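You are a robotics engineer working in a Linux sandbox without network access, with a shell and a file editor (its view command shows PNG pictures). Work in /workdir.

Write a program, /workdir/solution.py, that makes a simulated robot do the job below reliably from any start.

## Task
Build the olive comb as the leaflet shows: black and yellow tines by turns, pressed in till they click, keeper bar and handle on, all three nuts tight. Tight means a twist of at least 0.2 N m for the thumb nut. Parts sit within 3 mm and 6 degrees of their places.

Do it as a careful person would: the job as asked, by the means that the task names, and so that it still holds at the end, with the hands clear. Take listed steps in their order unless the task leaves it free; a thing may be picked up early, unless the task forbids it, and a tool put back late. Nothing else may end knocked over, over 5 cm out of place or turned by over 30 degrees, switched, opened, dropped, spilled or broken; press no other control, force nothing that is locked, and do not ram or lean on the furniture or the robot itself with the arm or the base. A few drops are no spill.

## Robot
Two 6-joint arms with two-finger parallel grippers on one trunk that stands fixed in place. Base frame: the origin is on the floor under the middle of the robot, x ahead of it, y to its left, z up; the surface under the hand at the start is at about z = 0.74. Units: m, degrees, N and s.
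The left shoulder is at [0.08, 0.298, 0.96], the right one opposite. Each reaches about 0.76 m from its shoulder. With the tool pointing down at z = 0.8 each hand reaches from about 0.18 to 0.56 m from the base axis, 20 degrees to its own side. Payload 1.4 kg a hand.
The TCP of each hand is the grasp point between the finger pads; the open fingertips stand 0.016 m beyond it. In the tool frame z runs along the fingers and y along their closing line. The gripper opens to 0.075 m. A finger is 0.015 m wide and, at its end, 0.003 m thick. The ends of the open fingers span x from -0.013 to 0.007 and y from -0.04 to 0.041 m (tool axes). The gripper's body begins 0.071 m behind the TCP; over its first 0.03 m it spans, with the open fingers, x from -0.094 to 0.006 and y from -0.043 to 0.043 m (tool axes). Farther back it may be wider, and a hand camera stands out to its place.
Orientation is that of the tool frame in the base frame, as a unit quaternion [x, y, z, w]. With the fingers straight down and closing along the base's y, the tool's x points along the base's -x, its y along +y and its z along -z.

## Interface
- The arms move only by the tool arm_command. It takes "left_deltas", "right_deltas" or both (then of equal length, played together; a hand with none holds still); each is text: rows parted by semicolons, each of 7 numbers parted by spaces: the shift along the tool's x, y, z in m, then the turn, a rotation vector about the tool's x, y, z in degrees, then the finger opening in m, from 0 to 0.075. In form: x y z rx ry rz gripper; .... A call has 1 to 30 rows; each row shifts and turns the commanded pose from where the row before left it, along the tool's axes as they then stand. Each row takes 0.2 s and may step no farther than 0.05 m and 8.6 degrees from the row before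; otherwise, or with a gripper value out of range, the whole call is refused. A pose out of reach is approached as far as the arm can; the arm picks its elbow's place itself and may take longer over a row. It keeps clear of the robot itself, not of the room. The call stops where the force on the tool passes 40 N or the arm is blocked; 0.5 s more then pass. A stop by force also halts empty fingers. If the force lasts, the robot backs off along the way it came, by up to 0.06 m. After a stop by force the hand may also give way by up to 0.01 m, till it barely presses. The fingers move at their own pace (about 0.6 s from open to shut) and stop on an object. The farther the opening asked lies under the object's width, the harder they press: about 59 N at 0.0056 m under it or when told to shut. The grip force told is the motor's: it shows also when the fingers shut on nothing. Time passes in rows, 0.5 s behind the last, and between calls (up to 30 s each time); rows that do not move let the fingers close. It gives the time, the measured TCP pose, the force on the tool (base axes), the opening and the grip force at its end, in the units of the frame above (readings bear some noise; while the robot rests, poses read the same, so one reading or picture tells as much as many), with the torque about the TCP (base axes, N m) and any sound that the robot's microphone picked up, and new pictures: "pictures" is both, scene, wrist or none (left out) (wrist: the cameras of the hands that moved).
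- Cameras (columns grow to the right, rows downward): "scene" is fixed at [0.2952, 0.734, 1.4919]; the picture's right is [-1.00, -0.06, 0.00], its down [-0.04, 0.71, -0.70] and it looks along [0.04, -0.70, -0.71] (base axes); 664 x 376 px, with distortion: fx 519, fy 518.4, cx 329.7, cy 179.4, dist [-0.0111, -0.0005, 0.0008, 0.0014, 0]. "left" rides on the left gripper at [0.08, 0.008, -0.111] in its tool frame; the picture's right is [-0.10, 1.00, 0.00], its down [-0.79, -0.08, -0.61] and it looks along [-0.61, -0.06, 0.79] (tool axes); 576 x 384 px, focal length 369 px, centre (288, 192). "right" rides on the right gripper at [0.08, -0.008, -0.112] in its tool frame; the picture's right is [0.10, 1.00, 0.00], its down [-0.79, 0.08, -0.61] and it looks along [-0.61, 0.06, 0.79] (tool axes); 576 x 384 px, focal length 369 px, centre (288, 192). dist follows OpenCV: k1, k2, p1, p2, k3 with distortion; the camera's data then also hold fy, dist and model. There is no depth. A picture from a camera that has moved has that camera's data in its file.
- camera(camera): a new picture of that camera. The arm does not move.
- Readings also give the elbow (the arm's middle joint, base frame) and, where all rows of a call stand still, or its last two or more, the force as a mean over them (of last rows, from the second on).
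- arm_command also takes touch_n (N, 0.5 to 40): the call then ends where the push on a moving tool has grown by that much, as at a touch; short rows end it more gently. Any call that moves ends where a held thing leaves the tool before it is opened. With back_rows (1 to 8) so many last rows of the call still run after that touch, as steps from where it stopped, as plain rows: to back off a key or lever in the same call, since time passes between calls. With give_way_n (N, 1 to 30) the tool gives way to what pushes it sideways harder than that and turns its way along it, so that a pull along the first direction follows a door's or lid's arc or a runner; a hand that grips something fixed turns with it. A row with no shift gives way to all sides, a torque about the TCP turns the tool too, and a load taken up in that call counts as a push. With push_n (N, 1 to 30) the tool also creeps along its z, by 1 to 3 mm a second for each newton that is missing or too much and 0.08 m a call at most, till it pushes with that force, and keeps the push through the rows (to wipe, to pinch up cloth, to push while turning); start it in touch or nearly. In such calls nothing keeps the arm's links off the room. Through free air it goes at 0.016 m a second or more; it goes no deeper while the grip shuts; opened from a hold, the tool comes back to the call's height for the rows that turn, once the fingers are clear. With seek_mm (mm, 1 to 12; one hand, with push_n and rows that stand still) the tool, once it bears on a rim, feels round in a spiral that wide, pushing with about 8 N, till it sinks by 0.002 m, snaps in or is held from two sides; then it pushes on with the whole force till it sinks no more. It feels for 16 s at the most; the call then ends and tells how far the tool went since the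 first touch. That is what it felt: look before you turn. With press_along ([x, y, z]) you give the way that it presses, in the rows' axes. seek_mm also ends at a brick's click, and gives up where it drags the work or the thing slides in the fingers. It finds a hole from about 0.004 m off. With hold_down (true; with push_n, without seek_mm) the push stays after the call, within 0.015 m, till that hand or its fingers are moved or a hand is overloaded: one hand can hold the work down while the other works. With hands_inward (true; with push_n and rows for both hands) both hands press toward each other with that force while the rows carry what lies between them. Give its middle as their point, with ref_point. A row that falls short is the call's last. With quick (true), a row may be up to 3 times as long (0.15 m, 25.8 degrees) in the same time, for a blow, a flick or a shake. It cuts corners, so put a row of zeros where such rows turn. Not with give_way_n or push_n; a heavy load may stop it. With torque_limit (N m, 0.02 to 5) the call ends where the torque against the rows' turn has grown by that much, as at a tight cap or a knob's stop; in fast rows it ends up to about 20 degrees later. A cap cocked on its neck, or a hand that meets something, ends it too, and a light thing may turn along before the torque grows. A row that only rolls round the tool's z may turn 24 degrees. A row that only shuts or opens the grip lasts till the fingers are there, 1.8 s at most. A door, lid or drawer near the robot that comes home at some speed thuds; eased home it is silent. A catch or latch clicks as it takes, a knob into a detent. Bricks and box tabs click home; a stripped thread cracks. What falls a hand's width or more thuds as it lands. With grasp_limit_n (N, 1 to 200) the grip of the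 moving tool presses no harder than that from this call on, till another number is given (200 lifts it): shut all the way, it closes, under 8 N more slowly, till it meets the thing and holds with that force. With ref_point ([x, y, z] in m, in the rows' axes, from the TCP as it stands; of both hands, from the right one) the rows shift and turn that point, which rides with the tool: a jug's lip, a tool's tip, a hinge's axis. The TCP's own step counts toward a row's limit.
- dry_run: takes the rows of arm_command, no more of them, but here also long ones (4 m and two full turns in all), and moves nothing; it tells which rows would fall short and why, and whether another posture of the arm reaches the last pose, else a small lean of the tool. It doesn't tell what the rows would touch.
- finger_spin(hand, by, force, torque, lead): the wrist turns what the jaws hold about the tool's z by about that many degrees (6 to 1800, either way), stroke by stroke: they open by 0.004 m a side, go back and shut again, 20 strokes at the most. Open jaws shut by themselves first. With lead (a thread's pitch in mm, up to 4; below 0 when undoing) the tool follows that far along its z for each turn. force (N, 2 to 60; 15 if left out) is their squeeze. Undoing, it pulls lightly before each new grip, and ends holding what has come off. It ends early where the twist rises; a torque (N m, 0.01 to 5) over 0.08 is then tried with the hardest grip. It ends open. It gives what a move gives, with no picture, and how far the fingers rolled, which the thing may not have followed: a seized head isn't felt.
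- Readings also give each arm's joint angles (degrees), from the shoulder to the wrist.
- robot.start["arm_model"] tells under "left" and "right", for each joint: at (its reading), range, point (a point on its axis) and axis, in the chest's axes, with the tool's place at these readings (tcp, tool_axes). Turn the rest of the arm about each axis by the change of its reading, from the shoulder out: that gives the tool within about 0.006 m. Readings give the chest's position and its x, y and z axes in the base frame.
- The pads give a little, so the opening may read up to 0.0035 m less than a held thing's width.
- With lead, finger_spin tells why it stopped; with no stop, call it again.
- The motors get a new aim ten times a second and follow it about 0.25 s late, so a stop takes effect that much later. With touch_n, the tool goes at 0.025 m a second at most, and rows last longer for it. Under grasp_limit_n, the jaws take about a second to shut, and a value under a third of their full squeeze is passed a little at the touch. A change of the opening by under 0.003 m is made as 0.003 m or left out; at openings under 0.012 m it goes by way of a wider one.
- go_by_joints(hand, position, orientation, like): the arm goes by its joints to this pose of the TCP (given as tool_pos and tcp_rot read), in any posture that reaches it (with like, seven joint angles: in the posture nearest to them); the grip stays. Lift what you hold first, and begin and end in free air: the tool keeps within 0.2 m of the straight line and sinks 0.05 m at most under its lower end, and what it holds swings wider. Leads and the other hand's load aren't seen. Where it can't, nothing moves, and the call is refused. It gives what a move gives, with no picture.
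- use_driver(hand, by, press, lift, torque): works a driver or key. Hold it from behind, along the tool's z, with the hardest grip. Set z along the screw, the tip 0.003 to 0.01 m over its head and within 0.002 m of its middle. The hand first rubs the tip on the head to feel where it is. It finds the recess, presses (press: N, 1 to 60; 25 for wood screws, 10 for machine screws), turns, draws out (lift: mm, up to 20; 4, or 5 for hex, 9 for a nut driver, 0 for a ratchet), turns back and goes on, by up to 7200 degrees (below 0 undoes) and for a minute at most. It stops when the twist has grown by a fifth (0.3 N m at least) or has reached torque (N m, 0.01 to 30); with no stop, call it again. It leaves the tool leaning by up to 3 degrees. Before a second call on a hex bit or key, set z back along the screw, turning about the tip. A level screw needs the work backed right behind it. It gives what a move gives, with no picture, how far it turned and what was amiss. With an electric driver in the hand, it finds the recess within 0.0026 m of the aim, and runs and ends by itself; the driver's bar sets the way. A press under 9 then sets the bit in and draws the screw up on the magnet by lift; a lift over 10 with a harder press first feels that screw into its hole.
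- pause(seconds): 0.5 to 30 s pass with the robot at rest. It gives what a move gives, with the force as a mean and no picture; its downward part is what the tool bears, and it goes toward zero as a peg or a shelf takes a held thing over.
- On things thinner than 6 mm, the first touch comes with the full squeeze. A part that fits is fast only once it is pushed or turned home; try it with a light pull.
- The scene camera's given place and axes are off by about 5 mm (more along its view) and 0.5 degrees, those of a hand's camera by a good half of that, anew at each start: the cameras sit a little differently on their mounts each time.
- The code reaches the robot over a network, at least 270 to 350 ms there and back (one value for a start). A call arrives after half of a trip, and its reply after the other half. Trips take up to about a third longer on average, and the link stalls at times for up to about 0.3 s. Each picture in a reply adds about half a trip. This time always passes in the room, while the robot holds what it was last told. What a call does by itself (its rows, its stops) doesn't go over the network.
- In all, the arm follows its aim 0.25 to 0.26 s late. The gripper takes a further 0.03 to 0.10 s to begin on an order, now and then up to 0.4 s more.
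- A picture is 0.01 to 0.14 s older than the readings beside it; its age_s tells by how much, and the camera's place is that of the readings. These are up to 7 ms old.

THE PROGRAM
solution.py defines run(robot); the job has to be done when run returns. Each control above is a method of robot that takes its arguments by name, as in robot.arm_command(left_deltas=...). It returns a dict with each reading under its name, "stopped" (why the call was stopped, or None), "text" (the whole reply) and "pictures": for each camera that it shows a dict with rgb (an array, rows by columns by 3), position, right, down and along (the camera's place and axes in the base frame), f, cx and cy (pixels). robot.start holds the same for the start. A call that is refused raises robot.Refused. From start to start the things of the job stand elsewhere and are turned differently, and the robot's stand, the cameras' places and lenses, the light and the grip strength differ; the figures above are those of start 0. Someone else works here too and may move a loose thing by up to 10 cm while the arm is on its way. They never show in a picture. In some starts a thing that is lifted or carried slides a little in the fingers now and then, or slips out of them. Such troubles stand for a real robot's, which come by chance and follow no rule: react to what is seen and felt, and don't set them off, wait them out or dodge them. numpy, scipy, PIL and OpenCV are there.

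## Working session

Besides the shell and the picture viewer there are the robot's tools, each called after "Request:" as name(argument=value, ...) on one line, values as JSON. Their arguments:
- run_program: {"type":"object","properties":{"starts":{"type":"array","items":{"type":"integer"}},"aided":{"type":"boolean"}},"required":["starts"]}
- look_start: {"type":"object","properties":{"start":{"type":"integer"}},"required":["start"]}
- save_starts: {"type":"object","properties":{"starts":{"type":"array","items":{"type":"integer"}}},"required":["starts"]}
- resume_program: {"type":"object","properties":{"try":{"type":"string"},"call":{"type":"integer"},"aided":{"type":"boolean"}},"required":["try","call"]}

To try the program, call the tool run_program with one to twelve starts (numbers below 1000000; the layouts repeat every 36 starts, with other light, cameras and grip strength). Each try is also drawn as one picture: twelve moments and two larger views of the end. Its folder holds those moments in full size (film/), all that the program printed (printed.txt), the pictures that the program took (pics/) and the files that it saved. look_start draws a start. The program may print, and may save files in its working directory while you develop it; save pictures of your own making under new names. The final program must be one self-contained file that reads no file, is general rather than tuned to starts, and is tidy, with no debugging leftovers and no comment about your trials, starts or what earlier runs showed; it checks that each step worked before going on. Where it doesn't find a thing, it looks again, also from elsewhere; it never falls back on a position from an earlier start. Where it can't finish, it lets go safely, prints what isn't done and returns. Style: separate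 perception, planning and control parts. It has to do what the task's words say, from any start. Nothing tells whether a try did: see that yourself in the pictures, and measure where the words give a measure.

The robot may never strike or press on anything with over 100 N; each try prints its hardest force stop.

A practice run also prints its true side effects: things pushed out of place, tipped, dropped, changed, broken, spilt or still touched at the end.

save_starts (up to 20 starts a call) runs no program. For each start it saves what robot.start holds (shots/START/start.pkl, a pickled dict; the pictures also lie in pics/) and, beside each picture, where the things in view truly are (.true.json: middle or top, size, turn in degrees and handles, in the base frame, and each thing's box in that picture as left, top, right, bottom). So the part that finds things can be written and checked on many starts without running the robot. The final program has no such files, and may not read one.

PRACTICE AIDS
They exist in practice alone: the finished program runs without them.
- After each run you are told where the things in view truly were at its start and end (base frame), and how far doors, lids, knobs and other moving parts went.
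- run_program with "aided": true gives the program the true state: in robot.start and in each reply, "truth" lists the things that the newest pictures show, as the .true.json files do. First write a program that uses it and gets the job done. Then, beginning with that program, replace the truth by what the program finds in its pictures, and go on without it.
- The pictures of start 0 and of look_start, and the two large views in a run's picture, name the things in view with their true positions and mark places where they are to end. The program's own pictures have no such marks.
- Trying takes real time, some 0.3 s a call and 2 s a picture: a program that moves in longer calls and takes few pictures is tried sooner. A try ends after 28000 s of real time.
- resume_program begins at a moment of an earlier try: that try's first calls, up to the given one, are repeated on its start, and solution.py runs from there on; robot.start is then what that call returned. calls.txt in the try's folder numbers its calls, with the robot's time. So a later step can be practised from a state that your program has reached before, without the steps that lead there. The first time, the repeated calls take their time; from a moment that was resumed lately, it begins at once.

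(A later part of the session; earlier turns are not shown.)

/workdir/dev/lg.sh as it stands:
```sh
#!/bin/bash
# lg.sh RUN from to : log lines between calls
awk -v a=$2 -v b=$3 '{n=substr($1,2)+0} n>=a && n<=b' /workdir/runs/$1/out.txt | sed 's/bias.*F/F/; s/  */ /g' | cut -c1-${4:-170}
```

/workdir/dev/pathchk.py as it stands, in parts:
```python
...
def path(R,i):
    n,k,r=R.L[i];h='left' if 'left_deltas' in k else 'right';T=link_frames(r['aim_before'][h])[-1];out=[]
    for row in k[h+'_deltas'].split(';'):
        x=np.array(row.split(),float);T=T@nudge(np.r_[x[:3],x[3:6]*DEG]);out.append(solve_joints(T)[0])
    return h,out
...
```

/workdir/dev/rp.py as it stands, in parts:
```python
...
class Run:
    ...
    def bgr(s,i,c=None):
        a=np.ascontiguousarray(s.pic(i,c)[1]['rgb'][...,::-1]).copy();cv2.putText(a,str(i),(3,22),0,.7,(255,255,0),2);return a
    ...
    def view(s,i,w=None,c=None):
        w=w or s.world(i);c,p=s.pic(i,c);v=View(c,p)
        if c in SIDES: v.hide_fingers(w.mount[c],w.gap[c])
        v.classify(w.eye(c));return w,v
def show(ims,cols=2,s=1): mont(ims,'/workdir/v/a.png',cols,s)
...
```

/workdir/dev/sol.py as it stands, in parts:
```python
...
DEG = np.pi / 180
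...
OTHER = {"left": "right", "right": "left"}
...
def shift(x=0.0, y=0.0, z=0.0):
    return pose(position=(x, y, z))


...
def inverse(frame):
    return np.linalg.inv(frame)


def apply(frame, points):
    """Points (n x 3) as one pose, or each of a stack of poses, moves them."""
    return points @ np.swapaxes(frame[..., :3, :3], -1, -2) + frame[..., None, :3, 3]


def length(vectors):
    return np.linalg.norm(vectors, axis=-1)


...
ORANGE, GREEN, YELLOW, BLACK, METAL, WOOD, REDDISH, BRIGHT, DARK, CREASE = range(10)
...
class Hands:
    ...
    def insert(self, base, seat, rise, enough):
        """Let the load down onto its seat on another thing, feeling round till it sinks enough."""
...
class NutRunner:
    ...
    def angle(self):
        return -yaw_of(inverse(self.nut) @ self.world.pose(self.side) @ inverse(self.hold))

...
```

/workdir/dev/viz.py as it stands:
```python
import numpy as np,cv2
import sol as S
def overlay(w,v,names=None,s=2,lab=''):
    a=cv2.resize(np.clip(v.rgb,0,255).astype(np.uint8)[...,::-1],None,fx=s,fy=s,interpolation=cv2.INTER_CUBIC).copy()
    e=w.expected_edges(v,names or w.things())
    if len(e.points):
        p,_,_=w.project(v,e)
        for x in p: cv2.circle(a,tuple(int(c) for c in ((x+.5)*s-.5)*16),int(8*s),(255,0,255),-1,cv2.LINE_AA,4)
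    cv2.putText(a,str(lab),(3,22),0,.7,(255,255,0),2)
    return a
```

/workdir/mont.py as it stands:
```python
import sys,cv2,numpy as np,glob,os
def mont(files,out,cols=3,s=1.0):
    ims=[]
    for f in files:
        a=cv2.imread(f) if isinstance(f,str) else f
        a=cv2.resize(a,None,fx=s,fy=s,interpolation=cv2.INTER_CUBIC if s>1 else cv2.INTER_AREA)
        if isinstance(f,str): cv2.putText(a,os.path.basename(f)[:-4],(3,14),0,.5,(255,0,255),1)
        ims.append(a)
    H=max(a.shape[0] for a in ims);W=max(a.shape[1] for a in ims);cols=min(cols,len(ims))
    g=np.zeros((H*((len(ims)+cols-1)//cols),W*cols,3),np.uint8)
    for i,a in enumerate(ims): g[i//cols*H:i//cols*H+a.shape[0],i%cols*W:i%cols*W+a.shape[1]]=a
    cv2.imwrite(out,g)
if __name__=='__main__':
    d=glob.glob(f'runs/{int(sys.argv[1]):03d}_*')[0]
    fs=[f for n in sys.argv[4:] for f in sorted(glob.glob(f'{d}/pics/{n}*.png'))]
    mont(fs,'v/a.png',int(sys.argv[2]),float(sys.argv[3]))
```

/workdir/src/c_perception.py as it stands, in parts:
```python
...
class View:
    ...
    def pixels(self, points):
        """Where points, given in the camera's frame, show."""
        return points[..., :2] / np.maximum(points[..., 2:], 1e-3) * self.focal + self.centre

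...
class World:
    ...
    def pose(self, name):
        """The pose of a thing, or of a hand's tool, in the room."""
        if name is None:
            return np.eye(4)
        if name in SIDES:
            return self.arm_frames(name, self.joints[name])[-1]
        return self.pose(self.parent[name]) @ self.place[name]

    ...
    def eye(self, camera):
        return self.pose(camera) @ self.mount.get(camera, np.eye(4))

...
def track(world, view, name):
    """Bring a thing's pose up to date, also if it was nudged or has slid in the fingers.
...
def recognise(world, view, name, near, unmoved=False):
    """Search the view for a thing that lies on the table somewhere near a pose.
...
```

```bash
cd /workdir && export OMP_NUM_THREADS=1; sh dev/lg.sh 042_start382 840 882 150; cat > dev/calls.py <<'EOF'
import sys; sys.path.insert(0,'dev')
from rp import *
R=Run(sys.argv[1])
for i in range(int(sys.argv[2]),int(sys.argv[3])+1):
    n,k,r=R.L[i]
    if n=='camera':
        print(i,'cam',[(t['centre'][:2],t['yaw'],t['tilt']) for t in r.get('truth') or [] if t['name']=='comb head']);continue
    h='left' if 'left_deltas' in k else 'right';o=OTHER[h]
    f=lambda v:' '.join('%5.0f'%x for x in v)
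    print(i,h[0],'%2d'%(k[h+'_deltas'].count(';')+1),f(np.array(r[h+'_tool_pos'])*1000),'F',f(r[h+'_contact_force']),'T',f(np.array(r[h+'_ft_torque'])*100),'g%.1f'%(r[h+'_finger_gap']*1000),'j',f(np.array(r[h+'_joint angles'])[4:]),'|',f(np.array(r[o+'_tool_pos'])*1000),'F',f(r[o+'_contact_force']))
EOF
python dev/calls.py 042_start382 846 882
```

```text
[850 2131] travel r [376. -56. 827.] lean 30 miss [0.3 0.7 1.8] F [0.2, 0.9, 1.4] gap 36.0
[851 2131] track right head True 544/671 543/673 [ 0.7 -0.6 -0. ] [ 0. -0. -0.3] arm [-0. 0. 0.5]
[852 2136] travel r [369. -30. 779.] lean 30 miss [ 1.5 -2. -0.4] F [1.0, -0.5, 0.8] gap 36.0
[853 2138] glide r [369. -30. 779.] lean 30 miss [-1.6 0.2 -1.6] F [-7.1, -5.4, 1.3] gap 36.0
[854 2139] glide r [369. -30. 779.] lean 30 miss [0.1 0.8 0.1] F [1.1, 0.1, -1.0] gap 36.0
[854 2139] POST left [-0.2 -2.7 -0.2] [-0.5, 0.7, 5.9] room 24
[856 2143] TEXT stopped in row 4 (right hand): the torque grew by the amount asked; the commanded pose is now the measured one 
[857 2144] > wring
[859 2150] travel r [376. -57. 827.] lean 30 miss [ 0.1 1.2 -0.1] F [1.1, 1.4, 2.1] gap 36.0
[860 2150] track right head True 559/693 552/692 [-1.2 0.3 -0. ] [0. 0. 1.2] arm [-0.1 -0.1 0.3]
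[861 2156] travel r [370. -30. 779.] lean 30 miss [ 0.9 -1.3 0.9] F [0.1, -0.5, 2.7] gap 36.0
[862 2157] glide r [370. -30. 779.] lean 30 miss [ 0.2 -0.3 -0.4] F [1.0, -0.2, 0.7] gap 36.0
[862 2157] POST left [-1.1 -3. -0.8] [-0.1, 0.7, 6.9] room 24
[866 2164] > twist right [ 0.37 -0.03 0.76]
[866 2164] < twist 0.4019
[868 2167] < wring 0.4019
[868 2167] > wring
[870 2174] travel r [377. -57. 827.] lean 30 miss [ 0.2 1.6 -1.2] F [-0.2, -0.4, 0.7] gap 36.4
[871 2174] track right head True 551/679 539/663 [ 0.5 -0.4 0. ] [ 0. -0. -0.5] arm [ 0.1 -0. 0.3]
[872 2179] travel r [369. -30. 779.] lean 30 miss [-0.6 -0.9 -0.4] F [-4.1, -3.8, 1.3] gap 36.4
[872 2179] POST left [-0.6 -2.6 -0.6] [-0.6, 0.1, 7.9] room 25
[876 2186] > twist right [ 0.37 -0.03 0.76]
[876 2186] < twist 0.3354
[878 2190] < wring 0.3354
[878 2190] > wring
[879 2192] POST left [-34.1 17.9 -38.6] [0.0, 0.9, 0.5] room 40
[879 2192] TROUBLE the head is not where it was ['tighten', 'wring', '_aim2', 'aim']
[879 2192] SNAP trouble879
[879 2192] stretch [ 0. 0. -0. -0. 0. -0.] [ 0. -0. -0. -0. 0. 0.]
[879 2192] > find_again head
[880 2198] travel l [ 200. 500. 1000.] lean 0 miss [ 1.9 -1. 3.9] F [-3.4, -2.9, -4.6] gap 14.0
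[881 2203] travel r [357. -72. 949.] lean 12 miss [-0.6 -0.8 -1. ] F [-2.4, -1.3, -1.3] gap 36.0
[882 2203] recognise right head True 89/744 508/584 [26.3 -4.4 0. ] [ 0. 0. -23.3] arm [0.1 0.1 0.3]
[882 2203] PLAN (1 ()) cpu 9.30
[882 2203] > steady
846 r  2   374   -27   781 F    -2    -1     0 T     8   -16    -5 g25.9 j    25    64   -64 |   395   122   816 F    -1    -0     7
847 r 12   368   -22   784 F    -2    -2    -0 T   -27     6     8 g25.9 j     5   106    29 |   395   122   816 F     0    -1     7
848 r  2   368   -22   784 F    -1    -2    -0 T     2    -2     7 g36.0 j     6   106    29 |   395   122   816 F    -1    -0     8
849 l  4   394   121   816 F     0    -0     6 T    -1    -8    -2 g14.0 j   -54   103     6 |   368   -22   784 F    -1    -2     0
850 r 26   381   -55   830 F     0     1     1 T    -5     2    -1 g36.0 j    36    63   -68 |   394   121   816 F    -0     1     5
851 cam [([0.402, -0.023], -78.0, 0)]
852 r 10   374   -29   781 F     1    -0     1 T    -5    -1     2 g36.0 j    24    63   -64 |   394   121   816 F     0    -1     6
853 r  2   371   -27   780 F    -7    -5     1 T    12     1     4 g36.0 j    25    64   -63 |   394   121   816 F     0    -1     6
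854 r  2   373   -27   781 F     1     0    -1 T     3     4    -3 g36.0 j    24    64   -63 |   394   121   816 F    -0     1     6
855 r  2   373   -26   782 F     2     1     0 T    -9    25    -1 g25.9 j    24    64   -63 |   394   121   816 F     0     1     5
856 r 12   372   -25   782 F     0    -2     0 T     4    38    -4 g25.9 j    10    70   -39 |   399   119   823 F     1     0    -0
857 r  2   372   -25   782 F    -0    -1    -1 T     1    -1    -4 g36.0 j    10    70   -39 |   398   120   821 F    -0     1     0
858 l  4   393   121   815 F    -0     0     5 T     3   -10     6 g14.0 j   -53   103     7 |   372   -25   782 F    -1    -0     0
859 r 16   380   -54   828 F     1     1     2 T    -9     7    -5 g36.0 j    35    63   -68 |   393   121   815 F    -1     0     7
860 cam [([0.402, -0.022], -76.0, 0)]
861 r 10   374   -28   782 F     0    -0     3 T    -2     6     2 g36.0 j    26    63   -65 |   393   121   815 F    -0     1     6
862 r  2   374   -27   781 F     1    -0     1 T    -3     1     1 g36.0 j    25    63   -65 |   393   121   815 F    -0     1     7
863 r  2   373   -28   779 F     0    -0    -1 T    -1     1     1 g29.2 j    25    63   -65 |   393   121   815 F    -1     0     7
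864 r  4   372   -28   776 F    -1    -2    10 T    -5     4     7 g29.2 j    24    64   -65 |   393   121   815 F    -1    -0     8
865 r  2   373   -28   776 F    -1    -2    10 T    -1   -11    -2 g26.3 j    24    64   -65 |   393   121   815 F    -0    -1     7
866 r  9   369   -27   778 F     1    -2    10 T    -2     3    39 g26.3 j     6    73   -33 |   393   121   815 F    -1     1     7
867 r  3   371   -28   779 F    -6    -3    -0 T    22   -13   -31 g26.3 j     8    72   -36 |   393   121   815 F    -0    -0     7
868 r  2   371   -27   779 F     1    -0    -0 T     0     4     1 g36.4 j     8    72   -36 |   393   121   815 F     0    -0     7
869 l  4   394   121   816 F     1    -0     8 T     1    -4     3 g14.0 j   -53   103     7 |   371   -27   779 F     0     0     0
870 r 17   381   -54   827 F    -0    -0     1 T    -1     4    -3 g36.4 j    35    63   -69 |   394   121   816 F     0    -1     8
871 cam [([0.402, -0.022], -77.0, 0)]
872 r 10   372   -28   781 F    -4    -4     1 T     1    -3     9 g36.4 j    24    64   -64 |   394   121   816 F    -1     0     8
873 r  2   373   -29   780 F    -2    -1    -1 T    -1    -2     0 g29.2 j    25    64   -64 |   394   121   816 F    -1     0     8
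874 r  4   372   -30   776 F    -1    -1     9 T    -1     2     1 g29.2 j    24    64   -64 |   394   121   816 F     0    -0     8
875 r  2   373   -30   776 F    -1    -1     9 T     6   -20    -3 g25.9 j    24    64   -64 |   394   121   816 F     0    -1     8
876 r  9   370   -31   778 F     0    -2     8 T     5    -4    33 g25.9 j     6    74   -33 |   367   138   783 F    -0    -0     3
877 r  3   371   -30   779 F    -6    -3     0 T    20   -27   -10 g25.9 j     8    72   -36 |   367   138   783 F    -1    -1     2
878 r  2   371   -30   780 F     1     0     0 T    -3     1    -1 g36.0 j     8    72   -36 |   367   138   783 F     0    -0     3
879 l  4   361   141   776 F     0     1     0 T    -5    -7    -2 g14.0 j   -46   102     7 |   371   -30   780 F     0     0     1
880 l 26   208   503  1004 F    -3    -3    -5 T     1    -8    -6 g14.0 j    80    92    -1 |   371   -30   780 F     1    -0     0
881 r 19   362   -72   951 F    -2    -1    -1 T     3    -5     2 g36.0 j    60    91     0 |   208   504  1004 F    -0    -2    -2
882 cam [([0.402, -0.035], -100.0, 0)]
```

```bash
cd /workdir && export OMP_NUM_THREADS=1; cat > /tmp/t.py <<'EOF'
import sys; sys.path.insert(0,'dev')
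from rp import *
ims=[]
for s,n in ((382,876),(386,1028),(387,997),(388,899),(389,986),(393,980)):
    R=Run('042_start%d'%s);i=max(p for p in R.P if p<n);ims.append(R.bgr(i))
show(ims,3,.9)
EOF
python /tmp/t.py; for s in 380 381 382 385 386 387 388 389 390 391 393 395; do echo -n "$s: "; awk '/SNAP handle/{h=1} h&&/> steady/{s=1} s&&/travel|glide/{match($0,/lean [0-9]+/); L[$4]=substr($0,RSTART+5,RLENGTH-5); last=$4} h&&/POST/{o=(last=="l")?"r":"l"; f=$(NF-2); gsub(/\]/,"",f); P=last L[last] "+" L[o] "/" f} h&&/< wring/{printf "%s:%d ", P, $NF*100} h&&/TROUBLE the head/{printf "! "}' runs/042_start$s/out.txt; echo; done
```

```text
380: r0+58/9.0:35 r10+58/7.0:45 r10+58/9.3:35 r10+58/8.4:33 
381: ! r40+46/7.5:32 r40+46/9.4:39 r40+46/7.3:49 r40+46/7.0:57 
382: r30+58/6.9:40 r30+58/7.9:33 ! l30+58/6.4:34 ! r30+58/9.6:33 
385: r10+46/9.3:36 r10+46/9.1:25 r10+46/9.2:44 r10+46/9.6:46 
386: r30+46/9.3:38 r30+46/7.8:26 ! l30+58/6.8:45 l30+58/5.0:69 
387: r30+58/8.7:53 r30+58/7.0:68 r30+0/-1.4:33 ! l30+46/8.1:11 ! l30+46/7.4:43 ! l30+46/13.2:47 l30+46/6.3:41 l30+46/6.9:42 
388: r30+58/7.7:42 r30+58/6.4:34 ! r30+58/9.8:40 ! r30+58/10.1:30 ! l10+46/8.7:50 
389: ! l30+46/8.3:30 l30+46/6.7:35 ! r30+58/8.6:38 ! l30+46/9.8:30 l30+46/9.3:33 
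390: r0+58/8.5:51 r0+58/8.6:56 ! r10+58/9.5:53 ! r0+58/10.5:65 
391: r10+46/8.5:40 r10+46/9.9:50 ! r0+58/8.6:67 r0+58/6.9:69 
393: l30+46/9.9:28 l30+46/9.4:45 ! l10+46/9.2:44 l10+46/6.8:39 
395: l30+46/8.7:26 l30+46/8.9:33 l30+46/7.5:32 l53+46/8.5:27 l30+46/8.4:31 l53+46/7.2:31 l53+46/8.6:23 l53+46/7.7:27 l53+46/8.6:26 
```

View /workdir/v/a.png

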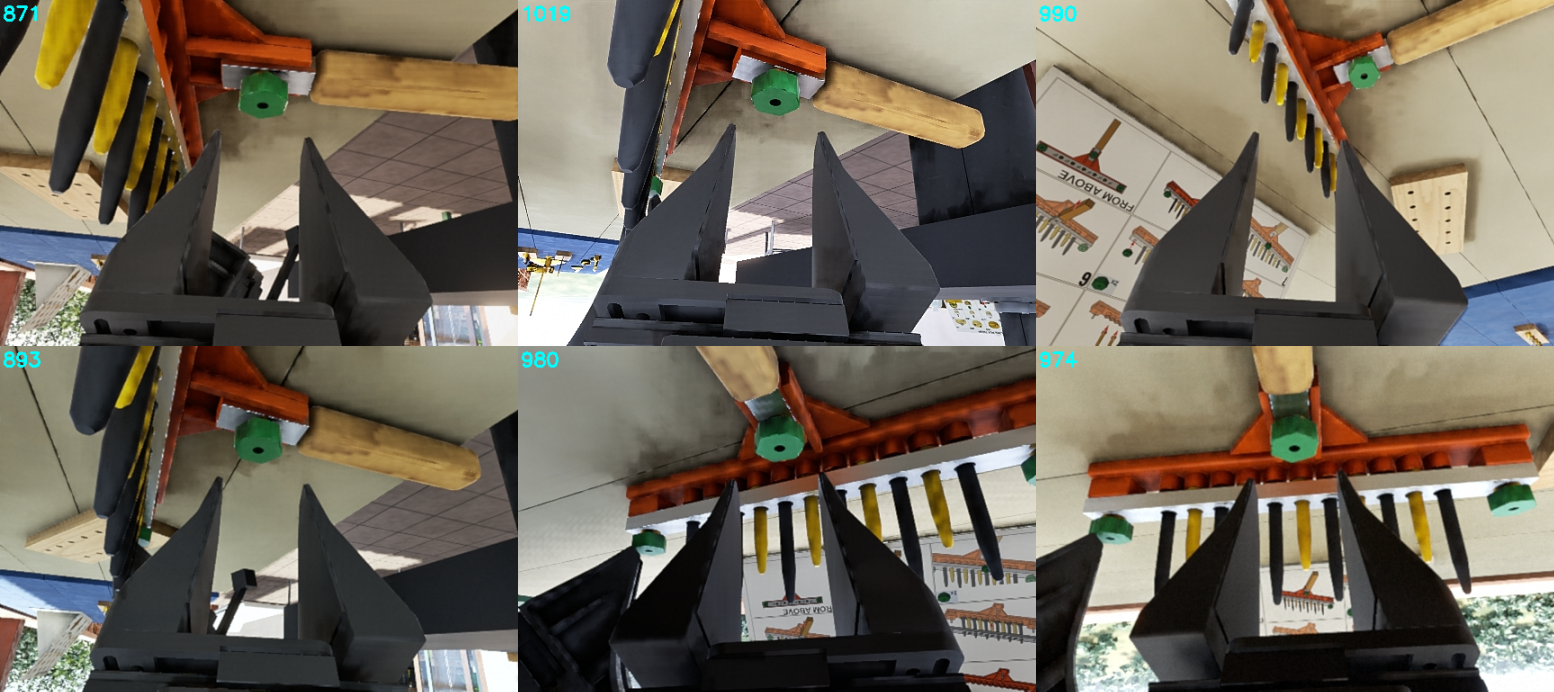

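```bash
cd /workdir && export OMP_NUM_THREADS=1; cat > dev/hexa.py <<'EOF'
# angle of each nut against the head (mod 60) from the wrist pictures
import sys; sys.path.insert(0,'dev')
from rp import *
def hexangle(w,v,seat):
    F=inverse(w.eye(v.camera))@w.pose('head')@shift(*seat)
    G=v.maps[GREEN];c=v.pixels(apply(F,np.array([[0,0,.011]])))[0].round().astype(int);r=48
    if c[0]<r or c[1]<r or c[0]>576-r or c[1]>384-r: return None
    g=cv2.resize(G[c[1]-r:c[1]+r,c[0]-r:c[0]+r].astype(np.float32),None,fx=3,fy=3)-.5;best=[]
    for a in range(0,60,2):
        t=(a+np.arange(6)*60)*DEG;sc=[]
        for rad in (.0135,.0141):
            P=np.array([(rad*np.cos(x),rad*np.sin(x),z) for x in t for z in (.0047,.017)])
            p=(v.pixels(apply(F,P))-c+r-6+.5)*3-.5;m=np.zeros(((2*r-12)*3,)*2,np.float32);cv2.fillConvexPoly(m,cv2.convexHull((p*16).astype(np.int32)),1,8,4)
            sc.append(cv2.matchTemplate(g,m,cv2.TM_CCORR).max())
        best.append(max(sc))
    z=(np.array(best)*np.exp(6j*np.arange(0,60,2)*DEG)).sum();return np.angle(z)/6/DEG%60
if __name__=='__main__':
  for d in sorted(glob.glob(f'/workdir/runs/{sys.argv[1]}*')):
    R=Run(os.path.basename(d)); lines=[(int(l[1:].split()[0]),l) for l in open(d+'/out.txt') if l.startswith('[')]
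    marks=[i for i,l in lines if 'SNAP nut' in l]
    if not marks: continue
    a=marks[-1];ev=[]
    for i,l in lines:
        if i<a: continue
        if '< wring' in l: ev.append((i,'W%d'%(100*float(l.split()[-1]))))
        if 'torque grew' in l: ev.append((i,'S'))
        if 'TROUBLE' in l and (not ev or ev[-1][1]!='!'): ev.append((i,'!'))
    if not ev: continue
    s=min([i for i,e in ev if e=='S'],default=10**6)
    for i in R.P:
        if i>s and 'scene' not in R.L[i][2]['pictures']:
            w,v=R.view(i)
            if length(w.eye(v.camera)[:3,3]-(w.pose('head')@shift(y=-.062))[:3,3])>.29: continue
            if not track(w,v,'head') and not recognise(w,v,'head',w.pose('head')): continue
            h=hexangle(w,v,(0,-.062,.019));T=R.L[i][2].get('truth') or [];N=[t for t in T if 'nut' in t['name'] and abs(t['centre'][2]-.768)<.003];H=[t for t in T if t['name']=='comb head']
            if h is not None: ev.append((i,'%d'%h+('(%d)'%((N[0]['yaw']-H[0]['yaw'])%60) if N and H else '')))
    print(d[-3:],' '.join(e[1] for e in sorted(ev)),flush=True)
EOF
python dev/hexa.py 042; echo; python dev/hexa.py 038
```

```text
380 S 31 W35 8 W45 58 W35 55 W33
381 ! S 29(54) W32 54(29) W39 49(18) W49 37(1) W57
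382 S 27 W40 54 W33 ! 49 W34 ! 52 49 W33
385 S 21 W36 3 W25 57 W44 50 W46
386 S 56 W38 36 W26 ! 31 W45 11 W69
387 S 54 W53 29 W68 W33 ! 7 W11 ! 12 S 12 W43 ! 6 58 W47 57 W41 55 W42
388 S 50 W42 31 W34 ! 29 W40 ! 19 W30 ! 13 14 16 W50
389 S ! 21 20 S 17 W30 46 W35 ! 52(21) W38 ! 51 W30 51 W33
390 S 39 W51 22 W56 ! 12 12 W53 ! 7 W65
391 S 5 W40 41 W50 ! 25 25 25 29 W67 24 W69
393 S 42 W28 16 W45 ! 7 9 12 W44 10 W39
395 S 21 W26 2 W33 53 W32 32 W27 41 W31 39 W31 44 W23 38 W27 30 ! W26

360 ! S 42 W-2 44 S 32 W6 32 S 23 W7 24 S 20 W5 15 S 12 W4 13 S 12 W0 9 S 10 W0 9 S ! 8 13 S 11 W3 13 S 8 W5 11 S ! 4 3 S 5 W32 ! 54 58 58 56 W-1 58 S ! 57 57 S 56 W22 ! 55 W30 ! 53 W39 !
363 S 9 W27 39 W47 20 W46 23 W36
364 ! S 52 ! 51 S 43 W37 31 W35 23 W31 20 W36
366 S 46 W24 29 W32 55 W39 38 W57
367 S 28 W31 ! 10 10 16 W21 55 ! 58 W24 36 W36
370 S 23 W26 55 W25 31 W40 29 W34
371 ! S 22 W39 5 W56 ! 45 48 W33 37 ! 35 41 W27 14 W60
372 ! S ! 19(50) 20(50) S 19(48) W45 54(26) W36 39(8) W39 ! 23(53) 24(53) W58
373 !
376 ! S 2 W22 38 W30 7 W36 48 W39
377 !
379 S ! 7 11 6 7 9(37) S 57(32) W45 !
```

```bash
cd /workdir && cat dev/x6.py dev/x7.py dev/x8.py dev/wr3.py | cut -c1-220; ls runs | sed -n '60,100p' | tr '\n' ' '; for r in 035 036 037; do echo == $r; head -c 1500 runs/${r}_start67/printed.txt; done
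```

```text
def main(job, rec, label):
    w, a = job.world, job.arms
    seed = int(abs(rec.start['right_tool_pos'][1]) * 1e4); rng = np.random.default_rng(seed); out = []
    for side in SIDES:
        a.park(OTHER[side]); sg = 1 if side == 'left' else -1
        a.travel(side, shift(0.35, sg * 0.3, 0.97) @ leaning(0, 0), alone=False)
        T0 = ARM_BASE[side] @ link_frames(a.aim[side])[-1]
        n = 0
        while n < 130:
            y = sg * rng.uniform(-0.15, 0.55); z = rng.choice([rng.uniform(0.755, 0.85), rng.uniform(0.755, 1.0)])
            lean = rng.uniform(-15, 53) * DEG; hd = bearing(side, np.array([0.3, y])) + rng.uniform(-105, 105) * DEG
            xs = np.arange(0.46, 0.1, -0.008); Ts = np.array([shift(x, y, z) @ leaning(hd, lean) for x in xs])
            q, sp = solve_joints(inverse(ARM_BASE[side]) @ Ts); ok = (sp > 0.005) & ((q > JOINT_LOW) & (q < JOINT_HIGH)).all(1)
            if ok.sum() < 5: continue
            i0 = ok.argmax(); i1 = i0 + np.r_[ok[i0:], False].argmin(); Ts = Ts[i0:i1]
            Ts = np.concatenate([Ts[:-20:3], Ts[-20:]])[:28]
            seq = [T0, Ts[0]] + list(Ts[1:]); gap = rng.choice([0.036, 0.02, 0.075], p=[.6, .2, .2])
            rows = '; '.join(' '.join('%.5f' % v for v in (*(inverse(p) @ r)[:3, 3], *(rotation_vector(inverse(p) @ r) / DEG), gap)) for p, r in zip(seq, seq[1:]))
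            try: t = rec.robot.dry_run(**{side + '_deltas': rows})['text']
            except rec.Refused as e: t = 'REFUSED ' + str(e)
            out.append((side, Ts, gap, t)); n += 1
    pickle.dump(out, open('dry.pkl', 'wb'))
def _wr(self):
    self.aim(); self.grip(firm=True); w = self.world
    for angle in np.arange(0, min(self.span / DEG, 76) + 1, 4) * DEG:
        self.bear([angle], HOLD_DOWN); r = self.arms.reply
        tw = self.arms.twist(self.side, self.nut[:3, 3]); _OUT.pop(); _OUT.pop()
        if round(angle / DEG) % 8 == 0: self.arms.view(self.side); t = (truth('nut', self.nut[:3, 3]), truth('head'))
        else: t = ''
        say('WR', round(angle / DEG), float(tw), r[self.side + '_ft_torque'], r[self.side + '_contact_force'], t)
    self.release(True, 10)
    return True
NutRunner.wring = _wr
def probe_body(job, rec):
    w, a = job.world, job.arms
    rng = np.random.default_rng(1); out = []
    for side in SIDES:
        a.park(OTHER[side]); sg = 1 if side == 'left' else -1
        a.travel(side, shift(0.35, sg * 0.3, 0.97) @ leaning(0, 0), alone=False)
        T0 = ARM_BASE[side] @ link_frames(a.aim[side])[-1]
        for y, hd in grid((0.1, 0.3), (-90, 0, 90)):
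            Ts = np.array([shift(x, y * sg, 0.76) @ leaning(hd * DEG, 0) for x in np.arange(0.3, 0.15, -0.008)]); seq = [T0, *Ts]
            rows = '; '.join(' '.join('%.5f' % v for v in (*(inverse(p) @ r)[:3, 3], *(rotation_vector(inverse(p) @ r) / DEG), .04)) for p, r in zip(seq, seq[1:]))
            t = rec.robot.dry_run(**{side + '_deltas': rows})['text']
            import re
            m = re.search(r'\(row (\d+): ([^;]*); short by ([\d.]+) m', t)
            out.append(round((Ts[int(m[1]) - 1][0, 3] + float(m[3])) * 1e3) if m and 'body' in m[2] else 0)
        say('BODY', side, out[-6:], (w.errors[side][:3] / MM).round(), (w.errors[side][ZEROS] / DEG).round(1))
def main(job, rec, label):
    w, a = job.world, job.arms
    if not label:
        job.look_round(); probe_body(job, rec); job.steps = [job.steps[i] for i in (11, 12, 14, 15)]; rec.snap('surveyed')
    try:
        while job.steps:
            rec.snap(job.steps[0].name)
            job.persist(job.steps[0]); job.steps.pop(0)
        print('done')
    except Trouble as t: print('GAVE UP', t); say('GAVE UP', t)
    job.withdraw()
def _wr(self):
    global HOLD_DOWN, FOOTING
    w = self.world; keep = HOLD_DOWN, FOOTING
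    def tr():
        self.arms.view(self.side); n, h = truth('nut', self.nut[:3, 3]), truth('head')
        return (round((n[0][1] - h[0][1]) % 360) if n and h else None, h[0][1] if h else None)
    first = True
    for F, foot, a0 in [(34, 30, 0), (34, 30, 0), (34, 30, 60), (25, 18, 0), (34, 18, 0), (34, 45, 0), (34, 45, 60), (25, 45, 0)]:
        HOLD_DOWN, FOOTING = F, foot * MM
        self.aim()
        if a0:
            if self.span < 100 * DEG: continue
            self.hold = turn(z=-a0 * DEG) @ self.hold; self.arms.glide(self.side, self.nut @ self.hold); self.arms.settle(self.side, self.nut @ self.hold, 1.2 * MM)
        t0 = tr(); self.grip(firm=True); tw, fz, zs = [], [], []
        for angle in np.arange(3, 28 if first else 19, 3) * DEG:
            self.bear([angle], HOLD_DOWN); r = self.arms.reply
            tw.append(round(100 * self.arms.twist(self.side, self.nut[:3, 3]))); _OUT.pop(); _OUT.pop()
            fz.append(r[self.side + '_contact_force'][2]); zs.append(r[self.side + '_tool_pos'][2])
        closing = abs(w.pose(self.side)[:3, 1] @ w.pose('head')[:3, 0])
        self.release(True, 5); t1 = tr()
        say('WR', F, foot, a0, 'along %.2f' % closing, 'Fz %.0f max %.0f' % (np.mean(fz), max(fz)), 'sank %.1f' % ((zs[0] - zs[-1]) * 1e3), tw, t0, t1)
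        first = False
        back = (t0[1] - t1[1] + 180) % 360 - 180 if t0[1] is not None and t1[1] is not None else 0
        if back > 5:
            self.aim(); self.hold = turn(z=-15 * DEG) @ self.hold; self.arms.glide(self.side, self.nut @ self.hold); self.grip(False)
            self.bear(-np.linspace(0, back, 5) * DEG, 0); self.release(False, 10)
    HOLD_DOWN, FOOTING = keep
    return True
NutRunner.wring = _wr
def main(job, rec, label):
    w, a, h = job.world, job.arms, job.hands
    if not label:
        job.look_round(); job.steps = [job.steps[i] for i in (11, 12)]; rec.snap('surveyed')
        for name in [*sorted(NUTS, key=lambda n: -w.pose(n)[0, 3])[:2], 'handle']:
            try:
                if sl := plan_slide(w, name):
                    before = w.pose(name); h.slide(name, *sl)
                    say('SLID', name, (sl[3][:2, 3] / MM).round(), ((w.pose(name) - before)[:2, 3] / MM).round())
            except Trouble as t: say('TROUBLE', t)
        try:
            g = GRIPS['bar']; keep = g.costs.copy(); g.costs[g.costs < 7] = np.inf
            place = next(halts(w, w, 'bar', 0.0), None)
            if place is not None:
                h.take('bar', plan_grip(w, 'bar', place)); a.glide(h.side, shift(z=0.04) @ w.pose(h.side)); a.view(h.side); t = truth('bar')
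                rec.pause(seconds=5); a.view(h.side); say('BAR', t, truth('bar')); h.set_down(place); job.lookout.find_again('bar')
        except Trouble as t: say('TROUBLE', t)
        g.costs[:] = keep
    try:
        while job.steps:
            rec.snap(job.steps[0].name)
            job.persist(job.steps[0]); job.steps.pop(0)
        print('done')
    except Trouble as t: print('GAVE UP', t); say('GAVE UP', t)
    job.withdraw()
import sys; sys.path.insert(0,'dev')
from rp import *
for d in sorted(glob.glob(f'/workdir/runs/{sys.argv[1]}*')):
    R=Run(os.path.basename(d))
    for l in open(d+'/out.txt'):
        if 'SNAP nut' in l: nut=l.strip()[-5:]; print('\n'+d.split('start')[1],nut,end=': ')
        if '> twist' in l:
            i=int(l[1:].split()[0]); s=l.split()[4]; o=OTHER[s]; w=R.world(max(k for k in R.P if k<i))
            R.read(w,i-2); line=wrap(yaw_of(inverse(w.pose(nut))@w.pose(s))+np.pi/2,np.pi)/DEG
            R.read(w,i); T=w.pose(s); r0,r1=R.L[i-1][2],R.L[i][2]; tw=(r1[s+'_ft_torque']+np.cross(T[:3,3]-w.pose(nut)[:3,3],r1[s+'_contact_force']))[2]
            print('[%.0f %.1f o%.0f %.2f]'%(line,r1[s+'_finger_gap']/MM,length(np.array(r1[o+'_tool_pos'])-r0[o+'_tool_pos'])/MM,tw),end=' ')
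021_start77 022_start45 023_start106 023_start38 023_start44 023_start54 023_start77 023_start90 024_start44 025_start38 026_start38 027_start38 028_start38 029_start38 030_start38 031_start38 032_start38 033_start38 034_start106 034_start44 034_start54 034_start60 034_start67 034_start90 035_start67 036_start67 037_start67 038_start360 038_start363 038_start364 038_start366 038_start367 038_start370 038_start371 038_start372 038_start373 038_start376 038_start377 038_start379 039_start1 040_start1 == 035
== 036
== 037
```

```bash
cd /workdir && for r in 025 026 027 028 029 030 031 032 033; do echo == $r; awk '/dev only/{f=1} f&&/^def _wr|^def main/{g=1} g' runs/${r}_start38/solution.py | grep -v "^SNAP=" | grep -i "for \|LABEL" | cut -c1-170 | head -4; grep "WR\|GAVE" runs/${r}_start38/out.txt | cut -c1-190 | head -9; done; for r in 035 036 037; do echo == $r; grep "WR\|GAVE" runs/${r}_start67/out.txt | cut -c1-200 | head -12; done
```

```text
== 025
def main(job, rec, label):
    for force, angles in ((10, (0, 8, 16, 24, 32, 40, 48)), (0, (0, 8, 16, 24, 32, 40, 48)), (10, (0, 8, 16, 32, 48)), (0, (0, -6, -12, -18, -24, -30, -24, -18, -12, -6, 
        for x in angles:
SNAP_LABEL='at375'
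== 026
def main(job, rec, label):
        for _ in range(4):
    for force, angles in ((10, (0, 8, 16, 24, 32, 44)), (10, (8, 20, 32, 44)), (10, (8, 20, 32, 44, 30, 20, 8, -6, -20))):
        for x in angles:
== 027
def main(job, rec, label):
        for _ in range(4):
    for force, angles in ((10, (0, 8, 16, 24, 32, 44)), (10, (8, 20, 32, 44)), (10, (8, 20, 32, 44, 30, 20, 8, -6, -20))):
        for x in angles:
== 028
def main(job, rec, label):
        for _ in range(4):
    for force, angles in ((10, (8, 16, 24, 32, 44)), (10, (8, 20, 32, 44)), (10, (8, 20, 32, 44, 36, 30, 20, 8, -6, -20, -40, -60, -80, -60, -40, -20, 0, 20, 40))):
        for x in angles:
== 029
def main(job, rec, label):
        for _ in range(4):
    for tq in (0.3, 0.45):
    for force, angles in ((0, (8, 20, 32, 44, 36, 30, 24, 16, 8, 0, -10, 0, 8, 16, 24, 32, 44, 56)),):
== 030
def main(job, rec, label):
        for _ in range(4):
        tools = np.array([mid @ turn(x=u * (tilt[0] + wob * np.cos(.7 * i)) * DEG, y=u * (tilt[1] + wob * np.sin(.7 * i)) * DEG) @ inverse(mid) @ t for i, u, t in zip(k, 
    for t in ((5, 0), (-5, 0), (0, 5), (0, -5)): wring('tilt%s' % (t,), tilt=t)
== 031
def main(job, rec, label):
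        for _ in range(4):
        tools = np.array([t @ shift(z=9.5 * MM) @ turn(x=u * tilt[0] * DEG, y=u * tilt[1] * DEG) @ shift(z=-9.5 * MM) for i, u, t in zip(k, up, r.tools(angles))])
        for _ in range(3):
== 032
def main(job, rec, label):
        for _ in range(4):
        tools = np.array([t @ shift(z=9.5 * MM) @ turn(x=u * tilt[0] * DEG, y=u * tilt[1] * DEG) @ shift(z=-9.5 * MM) for i, u, t in zip(k, up, r.tools(angles))])
        for _ in range(3):
== 033
def main(job, rec, label):
        for _ in range(4):
    for start in (0, 40, 80):
        for _ in range(2): wring('tips', start=start)
== 035
== 036
== 037
```

```bash
cd /workdir && for r in 028 029 032 033; do echo == $r; grep -v "travel\|glide\|track\|twist\|stretch\|SNAP\|PLAN\|real time\|^\[[0-9 ]*\] [<>] " runs/${r}_start38/out.txt | cut -d']' -f2- | cut -c1-130 | head -34; done; for r in 035 036 037; do echo == $r; grep -v "travel\|glide\|track\|twist\|stretch\|SNAP\|PLAN\|real time\|^\[[0-9 ]*\] [<>] " runs/${r}_start67/out.txt | cut -c1-160 | head -12; done
```

```text
== 028
 AT open h0 n355 0.789 0 H123 tw -0.00 (0.774, 0)
 AT 10/8 h7 n348 0.789 0 H123 tw 0.20 (0.774, 0)
 AT 10/16 h15 n340 0.789 0 H123 tw 0.16 (0.774, 0)
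 AT 10/24 h23 n333 0.789 0 H123 tw 0.16 (0.774, 0)
 AT 10/32 h31 n325 0.789 0 H123 tw 0.15 (0.774, 0)
 AT 10/44 h42 n313 0.789 0 H123 tw 0.24 (0.774, 0)
 AT open h0 n314 0.789 0 H125 tw 0.01 (0.774, 0)
 AT 10/8 h5 n314 0.789 0 H123 tw 0.50 (0.774, 0)
 AT 10/20 h18 n305 0.789 0 H123 tw 0.29 (0.774, 0)
 AT 10/32 h30 n293 0.789 0 H123 tw 0.34 (0.774, 0)
 AT 10/44 h41 n283 0.789 0 H122 tw 0.35 (0.774, 0)
 AT open h0 n283 0.789 0 H125 tw 0.01 (0.774, 0)
 AT 10/8 h6 n280 0.789 0 H123 tw 0.33 (0.774, 0)
 AT 10/20 h17 n270 0.789 0 H122 tw 0.41 (0.774, 0)
 AT 10/32 h29 n259 0.789 0 H122 tw 0.49 (0.774, 0)
 AT 10/44 h41 n257 0.789 0 H122 tw 0.37 (0.774, 0)
 AT 10/36 h38 n257 0.789 0 H125 tw -0.26 (0.774, 0)
 AT 10/30 h33 n261 0.789 0 H126 tw -0.41 (0.774, 0)
 AT 10/20 h22 n271 0.789 0 H126 tw -0.40 (0.774, 0)
 AT 10/8 h10 n283 0.789 0 H126 tw -0.36 (0.774, 0)
 AT 10/-6 h-4 n298 0.789 0 H126 tw -0.27 (0.774, 0)
 AT 10/-20 h-19 n312 0.789 0 H126 tw -0.23 (0.774, 0)
 AT 10/-40 h-39 n332 0.789 0 H126 tw -0.15 (0.774, 0)
 AT 10/-60 h-59 n352 0.789 0 H126 tw -0.16 (0.774, 0)
   TEXT  left hand out of reach, approached as far as the arm can: row 1 (row 1: joint 6 at its end (1 is at the shoulder); short 
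 AT 10/-80 h-60 n353 0.789 0 H126 tw -0.12 (0.774, 0)
 AT 10/-60 h-60 n354 0.789 0 H126 tw -0.10 (0.774, 0)
 AT 10/-40 h-43 n338 0.789 0 H126 tw 0.29 (0.774, 0)
 AT 10/-20 h-24 n326 0.789 0 H123 tw 0.56 (0.774, 0)
 AT 10/0 h-4 n321 0.789 0 H123 tw 0.34 (0.774, 0)
 AT 10/20 h17 n307 0.789 0 H123 tw 0.30 (0.774, 0)
 AT 10/40 h36 n287 0.789 0 H123 tw 0.35 (0.774, 0)
   recognise right head True 495/515 495/515 [ 1.3 -2.   0. ] [0.  0.  0.1] arm [ 0.  -0.  -0.4]
   recognise right head True 495/518 495/518 495/518 [ 0.5  0.6 -0. ] [0.  0.  0.1] arm [ 0.1 -0.   0. ]
== 029
 AT open h-0 n1 H128 tw -0.04 [-0.02, -0.02]
 AT spun h43 n9 H127 tw 0.00 [0.01, 0.01]
 AT open h0 n9 H127 tw -0.00 [0.03, -0.03]
 AT spun h35 n18 H129 tw 0.02 [0.02, 0.0]
 AT open h-0 n18 H129 tw 0.01 [0.04, -0.02]
 AT 0/8 h6 n19 H126 tw 0.36 [0.02, -0.06]
 AT 0/20 h17 n23 H126 tw 0.51 [0.03, 0.07]
 AT 0/32 h28 n31 H125 tw 0.75 [0.22, 0.21]
 AT 0/44 h40 n34 H124 tw 0.55 [0.1, 0.03]
 AT 0/36 h37 n34 H127 tw -0.13 [-0.17, 0.11]
 AT 0/30 h33 n34 H129 tw -0.39 [-0.16, -0.17]
 AT 0/24 h27 n33 H129 tw -0.35 [-0.17, 0.01]
 AT 0/16 h19 n33 H130 tw -0.46 [0.0, 0.01]
 AT 0/8 h12 n25 H130 tw -0.54 [-0.14, -0.06]
 AT 0/0 h3 n16 H130 tw -0.37 [-0.12, 0.03]
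 AT 0/-10 h-8 n5 H130 tw -0.20 [-0.09, -0.08]
 AT 0/0 h-2 n8 H127 tw 0.44 [0.09, -0.17]
 AT 0/8 h6 n15 H127 tw 0.38 [0.15, 0.12]
 AT 0/16 h13 n20 H126 tw 0.42 [0.19, 0.2]
 AT 0/24 h20 n26 H125 tw 0.72 [0.05, 0.02]
 AT 0/32 h28 n31 H124 tw 0.63 [0.11, 0.1]
 AT 0/44 h40 n34 H123 tw 0.69 [0.22, 0.16]
 AT 0/56 h53 n35 H123 tw 0.44 [0.16, 0.18]
   recognise right head True 502/530 502/531 387/492 [0.7 1.3 0. ] [ 0.   0.  -0.1] arm [ 0.1  0.  -0.3]
 AT open h0 n35 H126 tw 0.02 [0.0, 0.06]
== 032
 AT bar h42 n35 H125/0 tw 0.37 26.2
 AT bar h42 n70 H125/0 tw 0.37 25.8
 AT bar h42 n97 H125/0 tw 0.43 25.9
 AT   undo h4 n62 H129/0 tw -0.30 25.9
 AT   undo h3 n19 H130/0 tw -0.20 25.8
 AT   undo h3 n-25 H130/0 tw -0.07 25.9
   recognise right head True 504/532 504/531 387/495 [ 2.8 -0.8  0. ] [0. 0. 0.] arm [ 0.1 -0.1 -0.2]
 AT gripped h44 n21 H130/0 tw 0.23 25.9
 AT gripped h42 n60 H130/0 tw 0.38 25.9
 AT gripped h41 n95 H130/0 tw 0.53 25.9
 AT   undo h5 n60 H130/0 tw -0.31 25.8
 AT   undo h4 n16 H130/0 tw -0.19 25.8
 AT   undo h3 n-28 H130/0 tw -0.04 25.8
 AT alone h42 n13 H130/0 tw 0.33 25.9
 AT alone h41 n25 H110/0 tw 0.54 26.1
== 033
 AT     down line 30 n1 H128/0 tw 0.01 30.0 tip -1.8 8.70
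 AT tips line -3 n32 H126/0 tw 0.28 26.3 tip -1.3 6.90
 AT     down line 30 n32 H129/0 tw -0.12 30.2 tip -2.3 9.00
 AT tips line -2 n59 H126/0 tw 0.38 26.1 tip -1.2 7.50
 AT     down line -15 n60 H129/0 tw -0.00 30.1 tip -1.5 9.40
 AT   undo line 28 n16 H129/0 tw -0.23 26.0 tip -1.6 9.70
 AT     down line -15 n17 H127/0 tw 0.04 29.9 tip -1.5 8.90
 AT   undo line 29 n-25 H129/0 tw -0.08 26.0 tip -1.6 7.80
 AT     down line -10 n-21 H129/0 tw 0.04 29.9 tip -1.5 8.90
 AT tips line -43 n12 H129/0 tw 0.22 26.1 tip -1.1 7.70
 AT     down line -10 n9 H129/0 tw 0.05 30.0 tip -1.7 8.80
 AT tips line -42 n37 H126/0 tw 0.34 26.1 tip -1.1 7.20
 AT     down line -55 n36 H128/0 tw 0.04 30.1 tip -2.0 8.60
 AT   undo line -12 n5 H129/0 tw -0.19 26.1 tip -1.6 7.40
 AT     down line -50 n8 H129/0 tw -0.03 30.1 tip -2.1 10.70
 AT tips line -83 n38 H127/0 tw 0.29 26.1 tip -1.3 8.00
 AT     down line -50 n38 H130/0 tw -0.02 30.1 tip -1.2 6.90
 AT tips line -82 n67 H127/0 tw 0.41 26.3 tip -1.3 6.20
 AT     down line 70 n67 H130/0 tw -0.00 30.3 tip -3.6 5.60
 AT   undo line -71 n48 H134/0 tw -0.77 26.4 tip -2.9 6.60
   recognise right head True 492/527 493/528 376/493 [ 1.8 -0.3  0. ] [ 0.  0. -0.] arm [ 0.1 -0.  -0.1]
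 AT     down line 85 n48 H132/0 tw -0.00 30.3 tip -19.1 2.30
 AT   undo line -63 n48 H144/6 tw -1.89 30.3 tip -17.2 1.20
   recognise right head True 467/495 467/495 367/481 [ 0.9 -2.1  0. ] [ 0.   0.  -0.1] arm [-0.  -0.  -0.2]
 AT     down line 70 n48 H137/0 tw -0.02 29.8 tip -3.8 7.50
 AT   undo line -71 n26 H141/0 tw -0.81 26.5 tip -3.2 8.20
== 035
[10 712] AT plain line -26 n22 H91/0 tw 0.51 bar 0.77 0 post 27.6
[21 732] AT plain line -27 n32 H91/0 tw 0.42 bar 0.77 0 post 27.6
[34 754] AT   undo line 28 n-4 H97/0 tw -0.14 bar 0.77 0 post 27.5
[47 776] AT 16N line -26 n21 H93/0 tw 0.53 bar 0.77 0 post 27.8
[59 797] AT 16N line -27 n35 H92/0 tw 0.48 bar 0.77 0 post 27.4
[73 820] AT   undo line 27 n6 H100/0 tw -0.27 bar 0.77 0 post 27.9
[81 846]   recognise right head True 436/464 436/464 436/464 [ 0.2  1.4 -0. ] [0. 0. 0.] arm [-0.1 -0.   0.1]
[96 884] AT at-30 line -56 n26 H94/0 tw 0.44 bar 0.77 0 post 28.3
[107 905] AT at-30 line -56 n30 H94/0 tw 0.50 bar 0.77 0 post 28.4
[119 928] AT   undo line 27 n2 H101/0 tw -0.23 bar 0.77 0 post 28.5
[131 948] AT 30N line -28 n12 H96/0 tw 0.25 bar 0.77 0 post 28.3
[141 966] AT 30N line -28 n13 H96/0 tw 0.24 bar 0.77 0 post 28.4
== 036
[17 724] AT high tips line -26 n22 H91/0 tw 0.48 bar 0.77 0 post 32.2
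[28 743] AT high tips line -27 n34 H90/0 tw 0.44 bar 0.77 0 post 32.0
[40 765] AT   undo line 28 n-4 H95/0 tw -0.17 bar 0.77 0 post 32.3
[52 785] AT high line -27 n22 H92/0 tw 0.47 bar 0.77 0 post 32.2
[61 801] AT high line -27 n35 H92/0 tw 0.42 bar 0.77 0 post 32.0
[73 823] AT   undo line 28 n-5 H96/0 tw -0.17 bar 0.77 0 post 32.3
[86 845] AT low tips line -27 n20 H92/0 tw 0.46 bar 0.77 0 post 20.0
[105 888] AT low tips line -26 n27 H90/0 tw 0.51 bar 0.77 0 post 28.2
[117 910] AT   undo line 28 n1 H97/0 tw -0.21 bar 0.77 0 post 29.3
[130 935] AT alone tips line -27 n15 H83/0 tw 0.32 bar 0.77 0 post 243.4
[137 954]   recognise right head True 372/396 372/396 [-1.   1.2 -0. ] [ 0.   0.  -0.1] arm [ 0.  0. -0.]
[147 975] AT alone tips line -27 n17 H71/0 tw 0.39 bar 0.77 0 post 208.1
== 037
[0 1186] place (0.143 -0.000 0) (0.143 0.000 0)
[17 1225] AT again n61 H90/0 tw 0.34 bar 0.77 0 [0.404, 0.029, 0.789]
[29 1245] AT again n85 H91/0 tw 0.45 bar 0.77 0 [0.402, 0.03, 0.789]
[43 1267] AT again n99 H90/0 tw 0.39 bar 0.77 0 [0.401, 0.031, 0.789]
[55 1288] AT again n115 H91/0 tw 0.59 bar 0.77 0 [0.399, 0.032, 0.789]
[66 1306] AT again n124 H90/0 tw 0.43 bar 0.77 0 [0.399, 0.033, 0.789]
[77 1325] AT again n127 H91/0 tw 0.51 bar 0.77 0 [0.398, 0.034, 0.789]
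```

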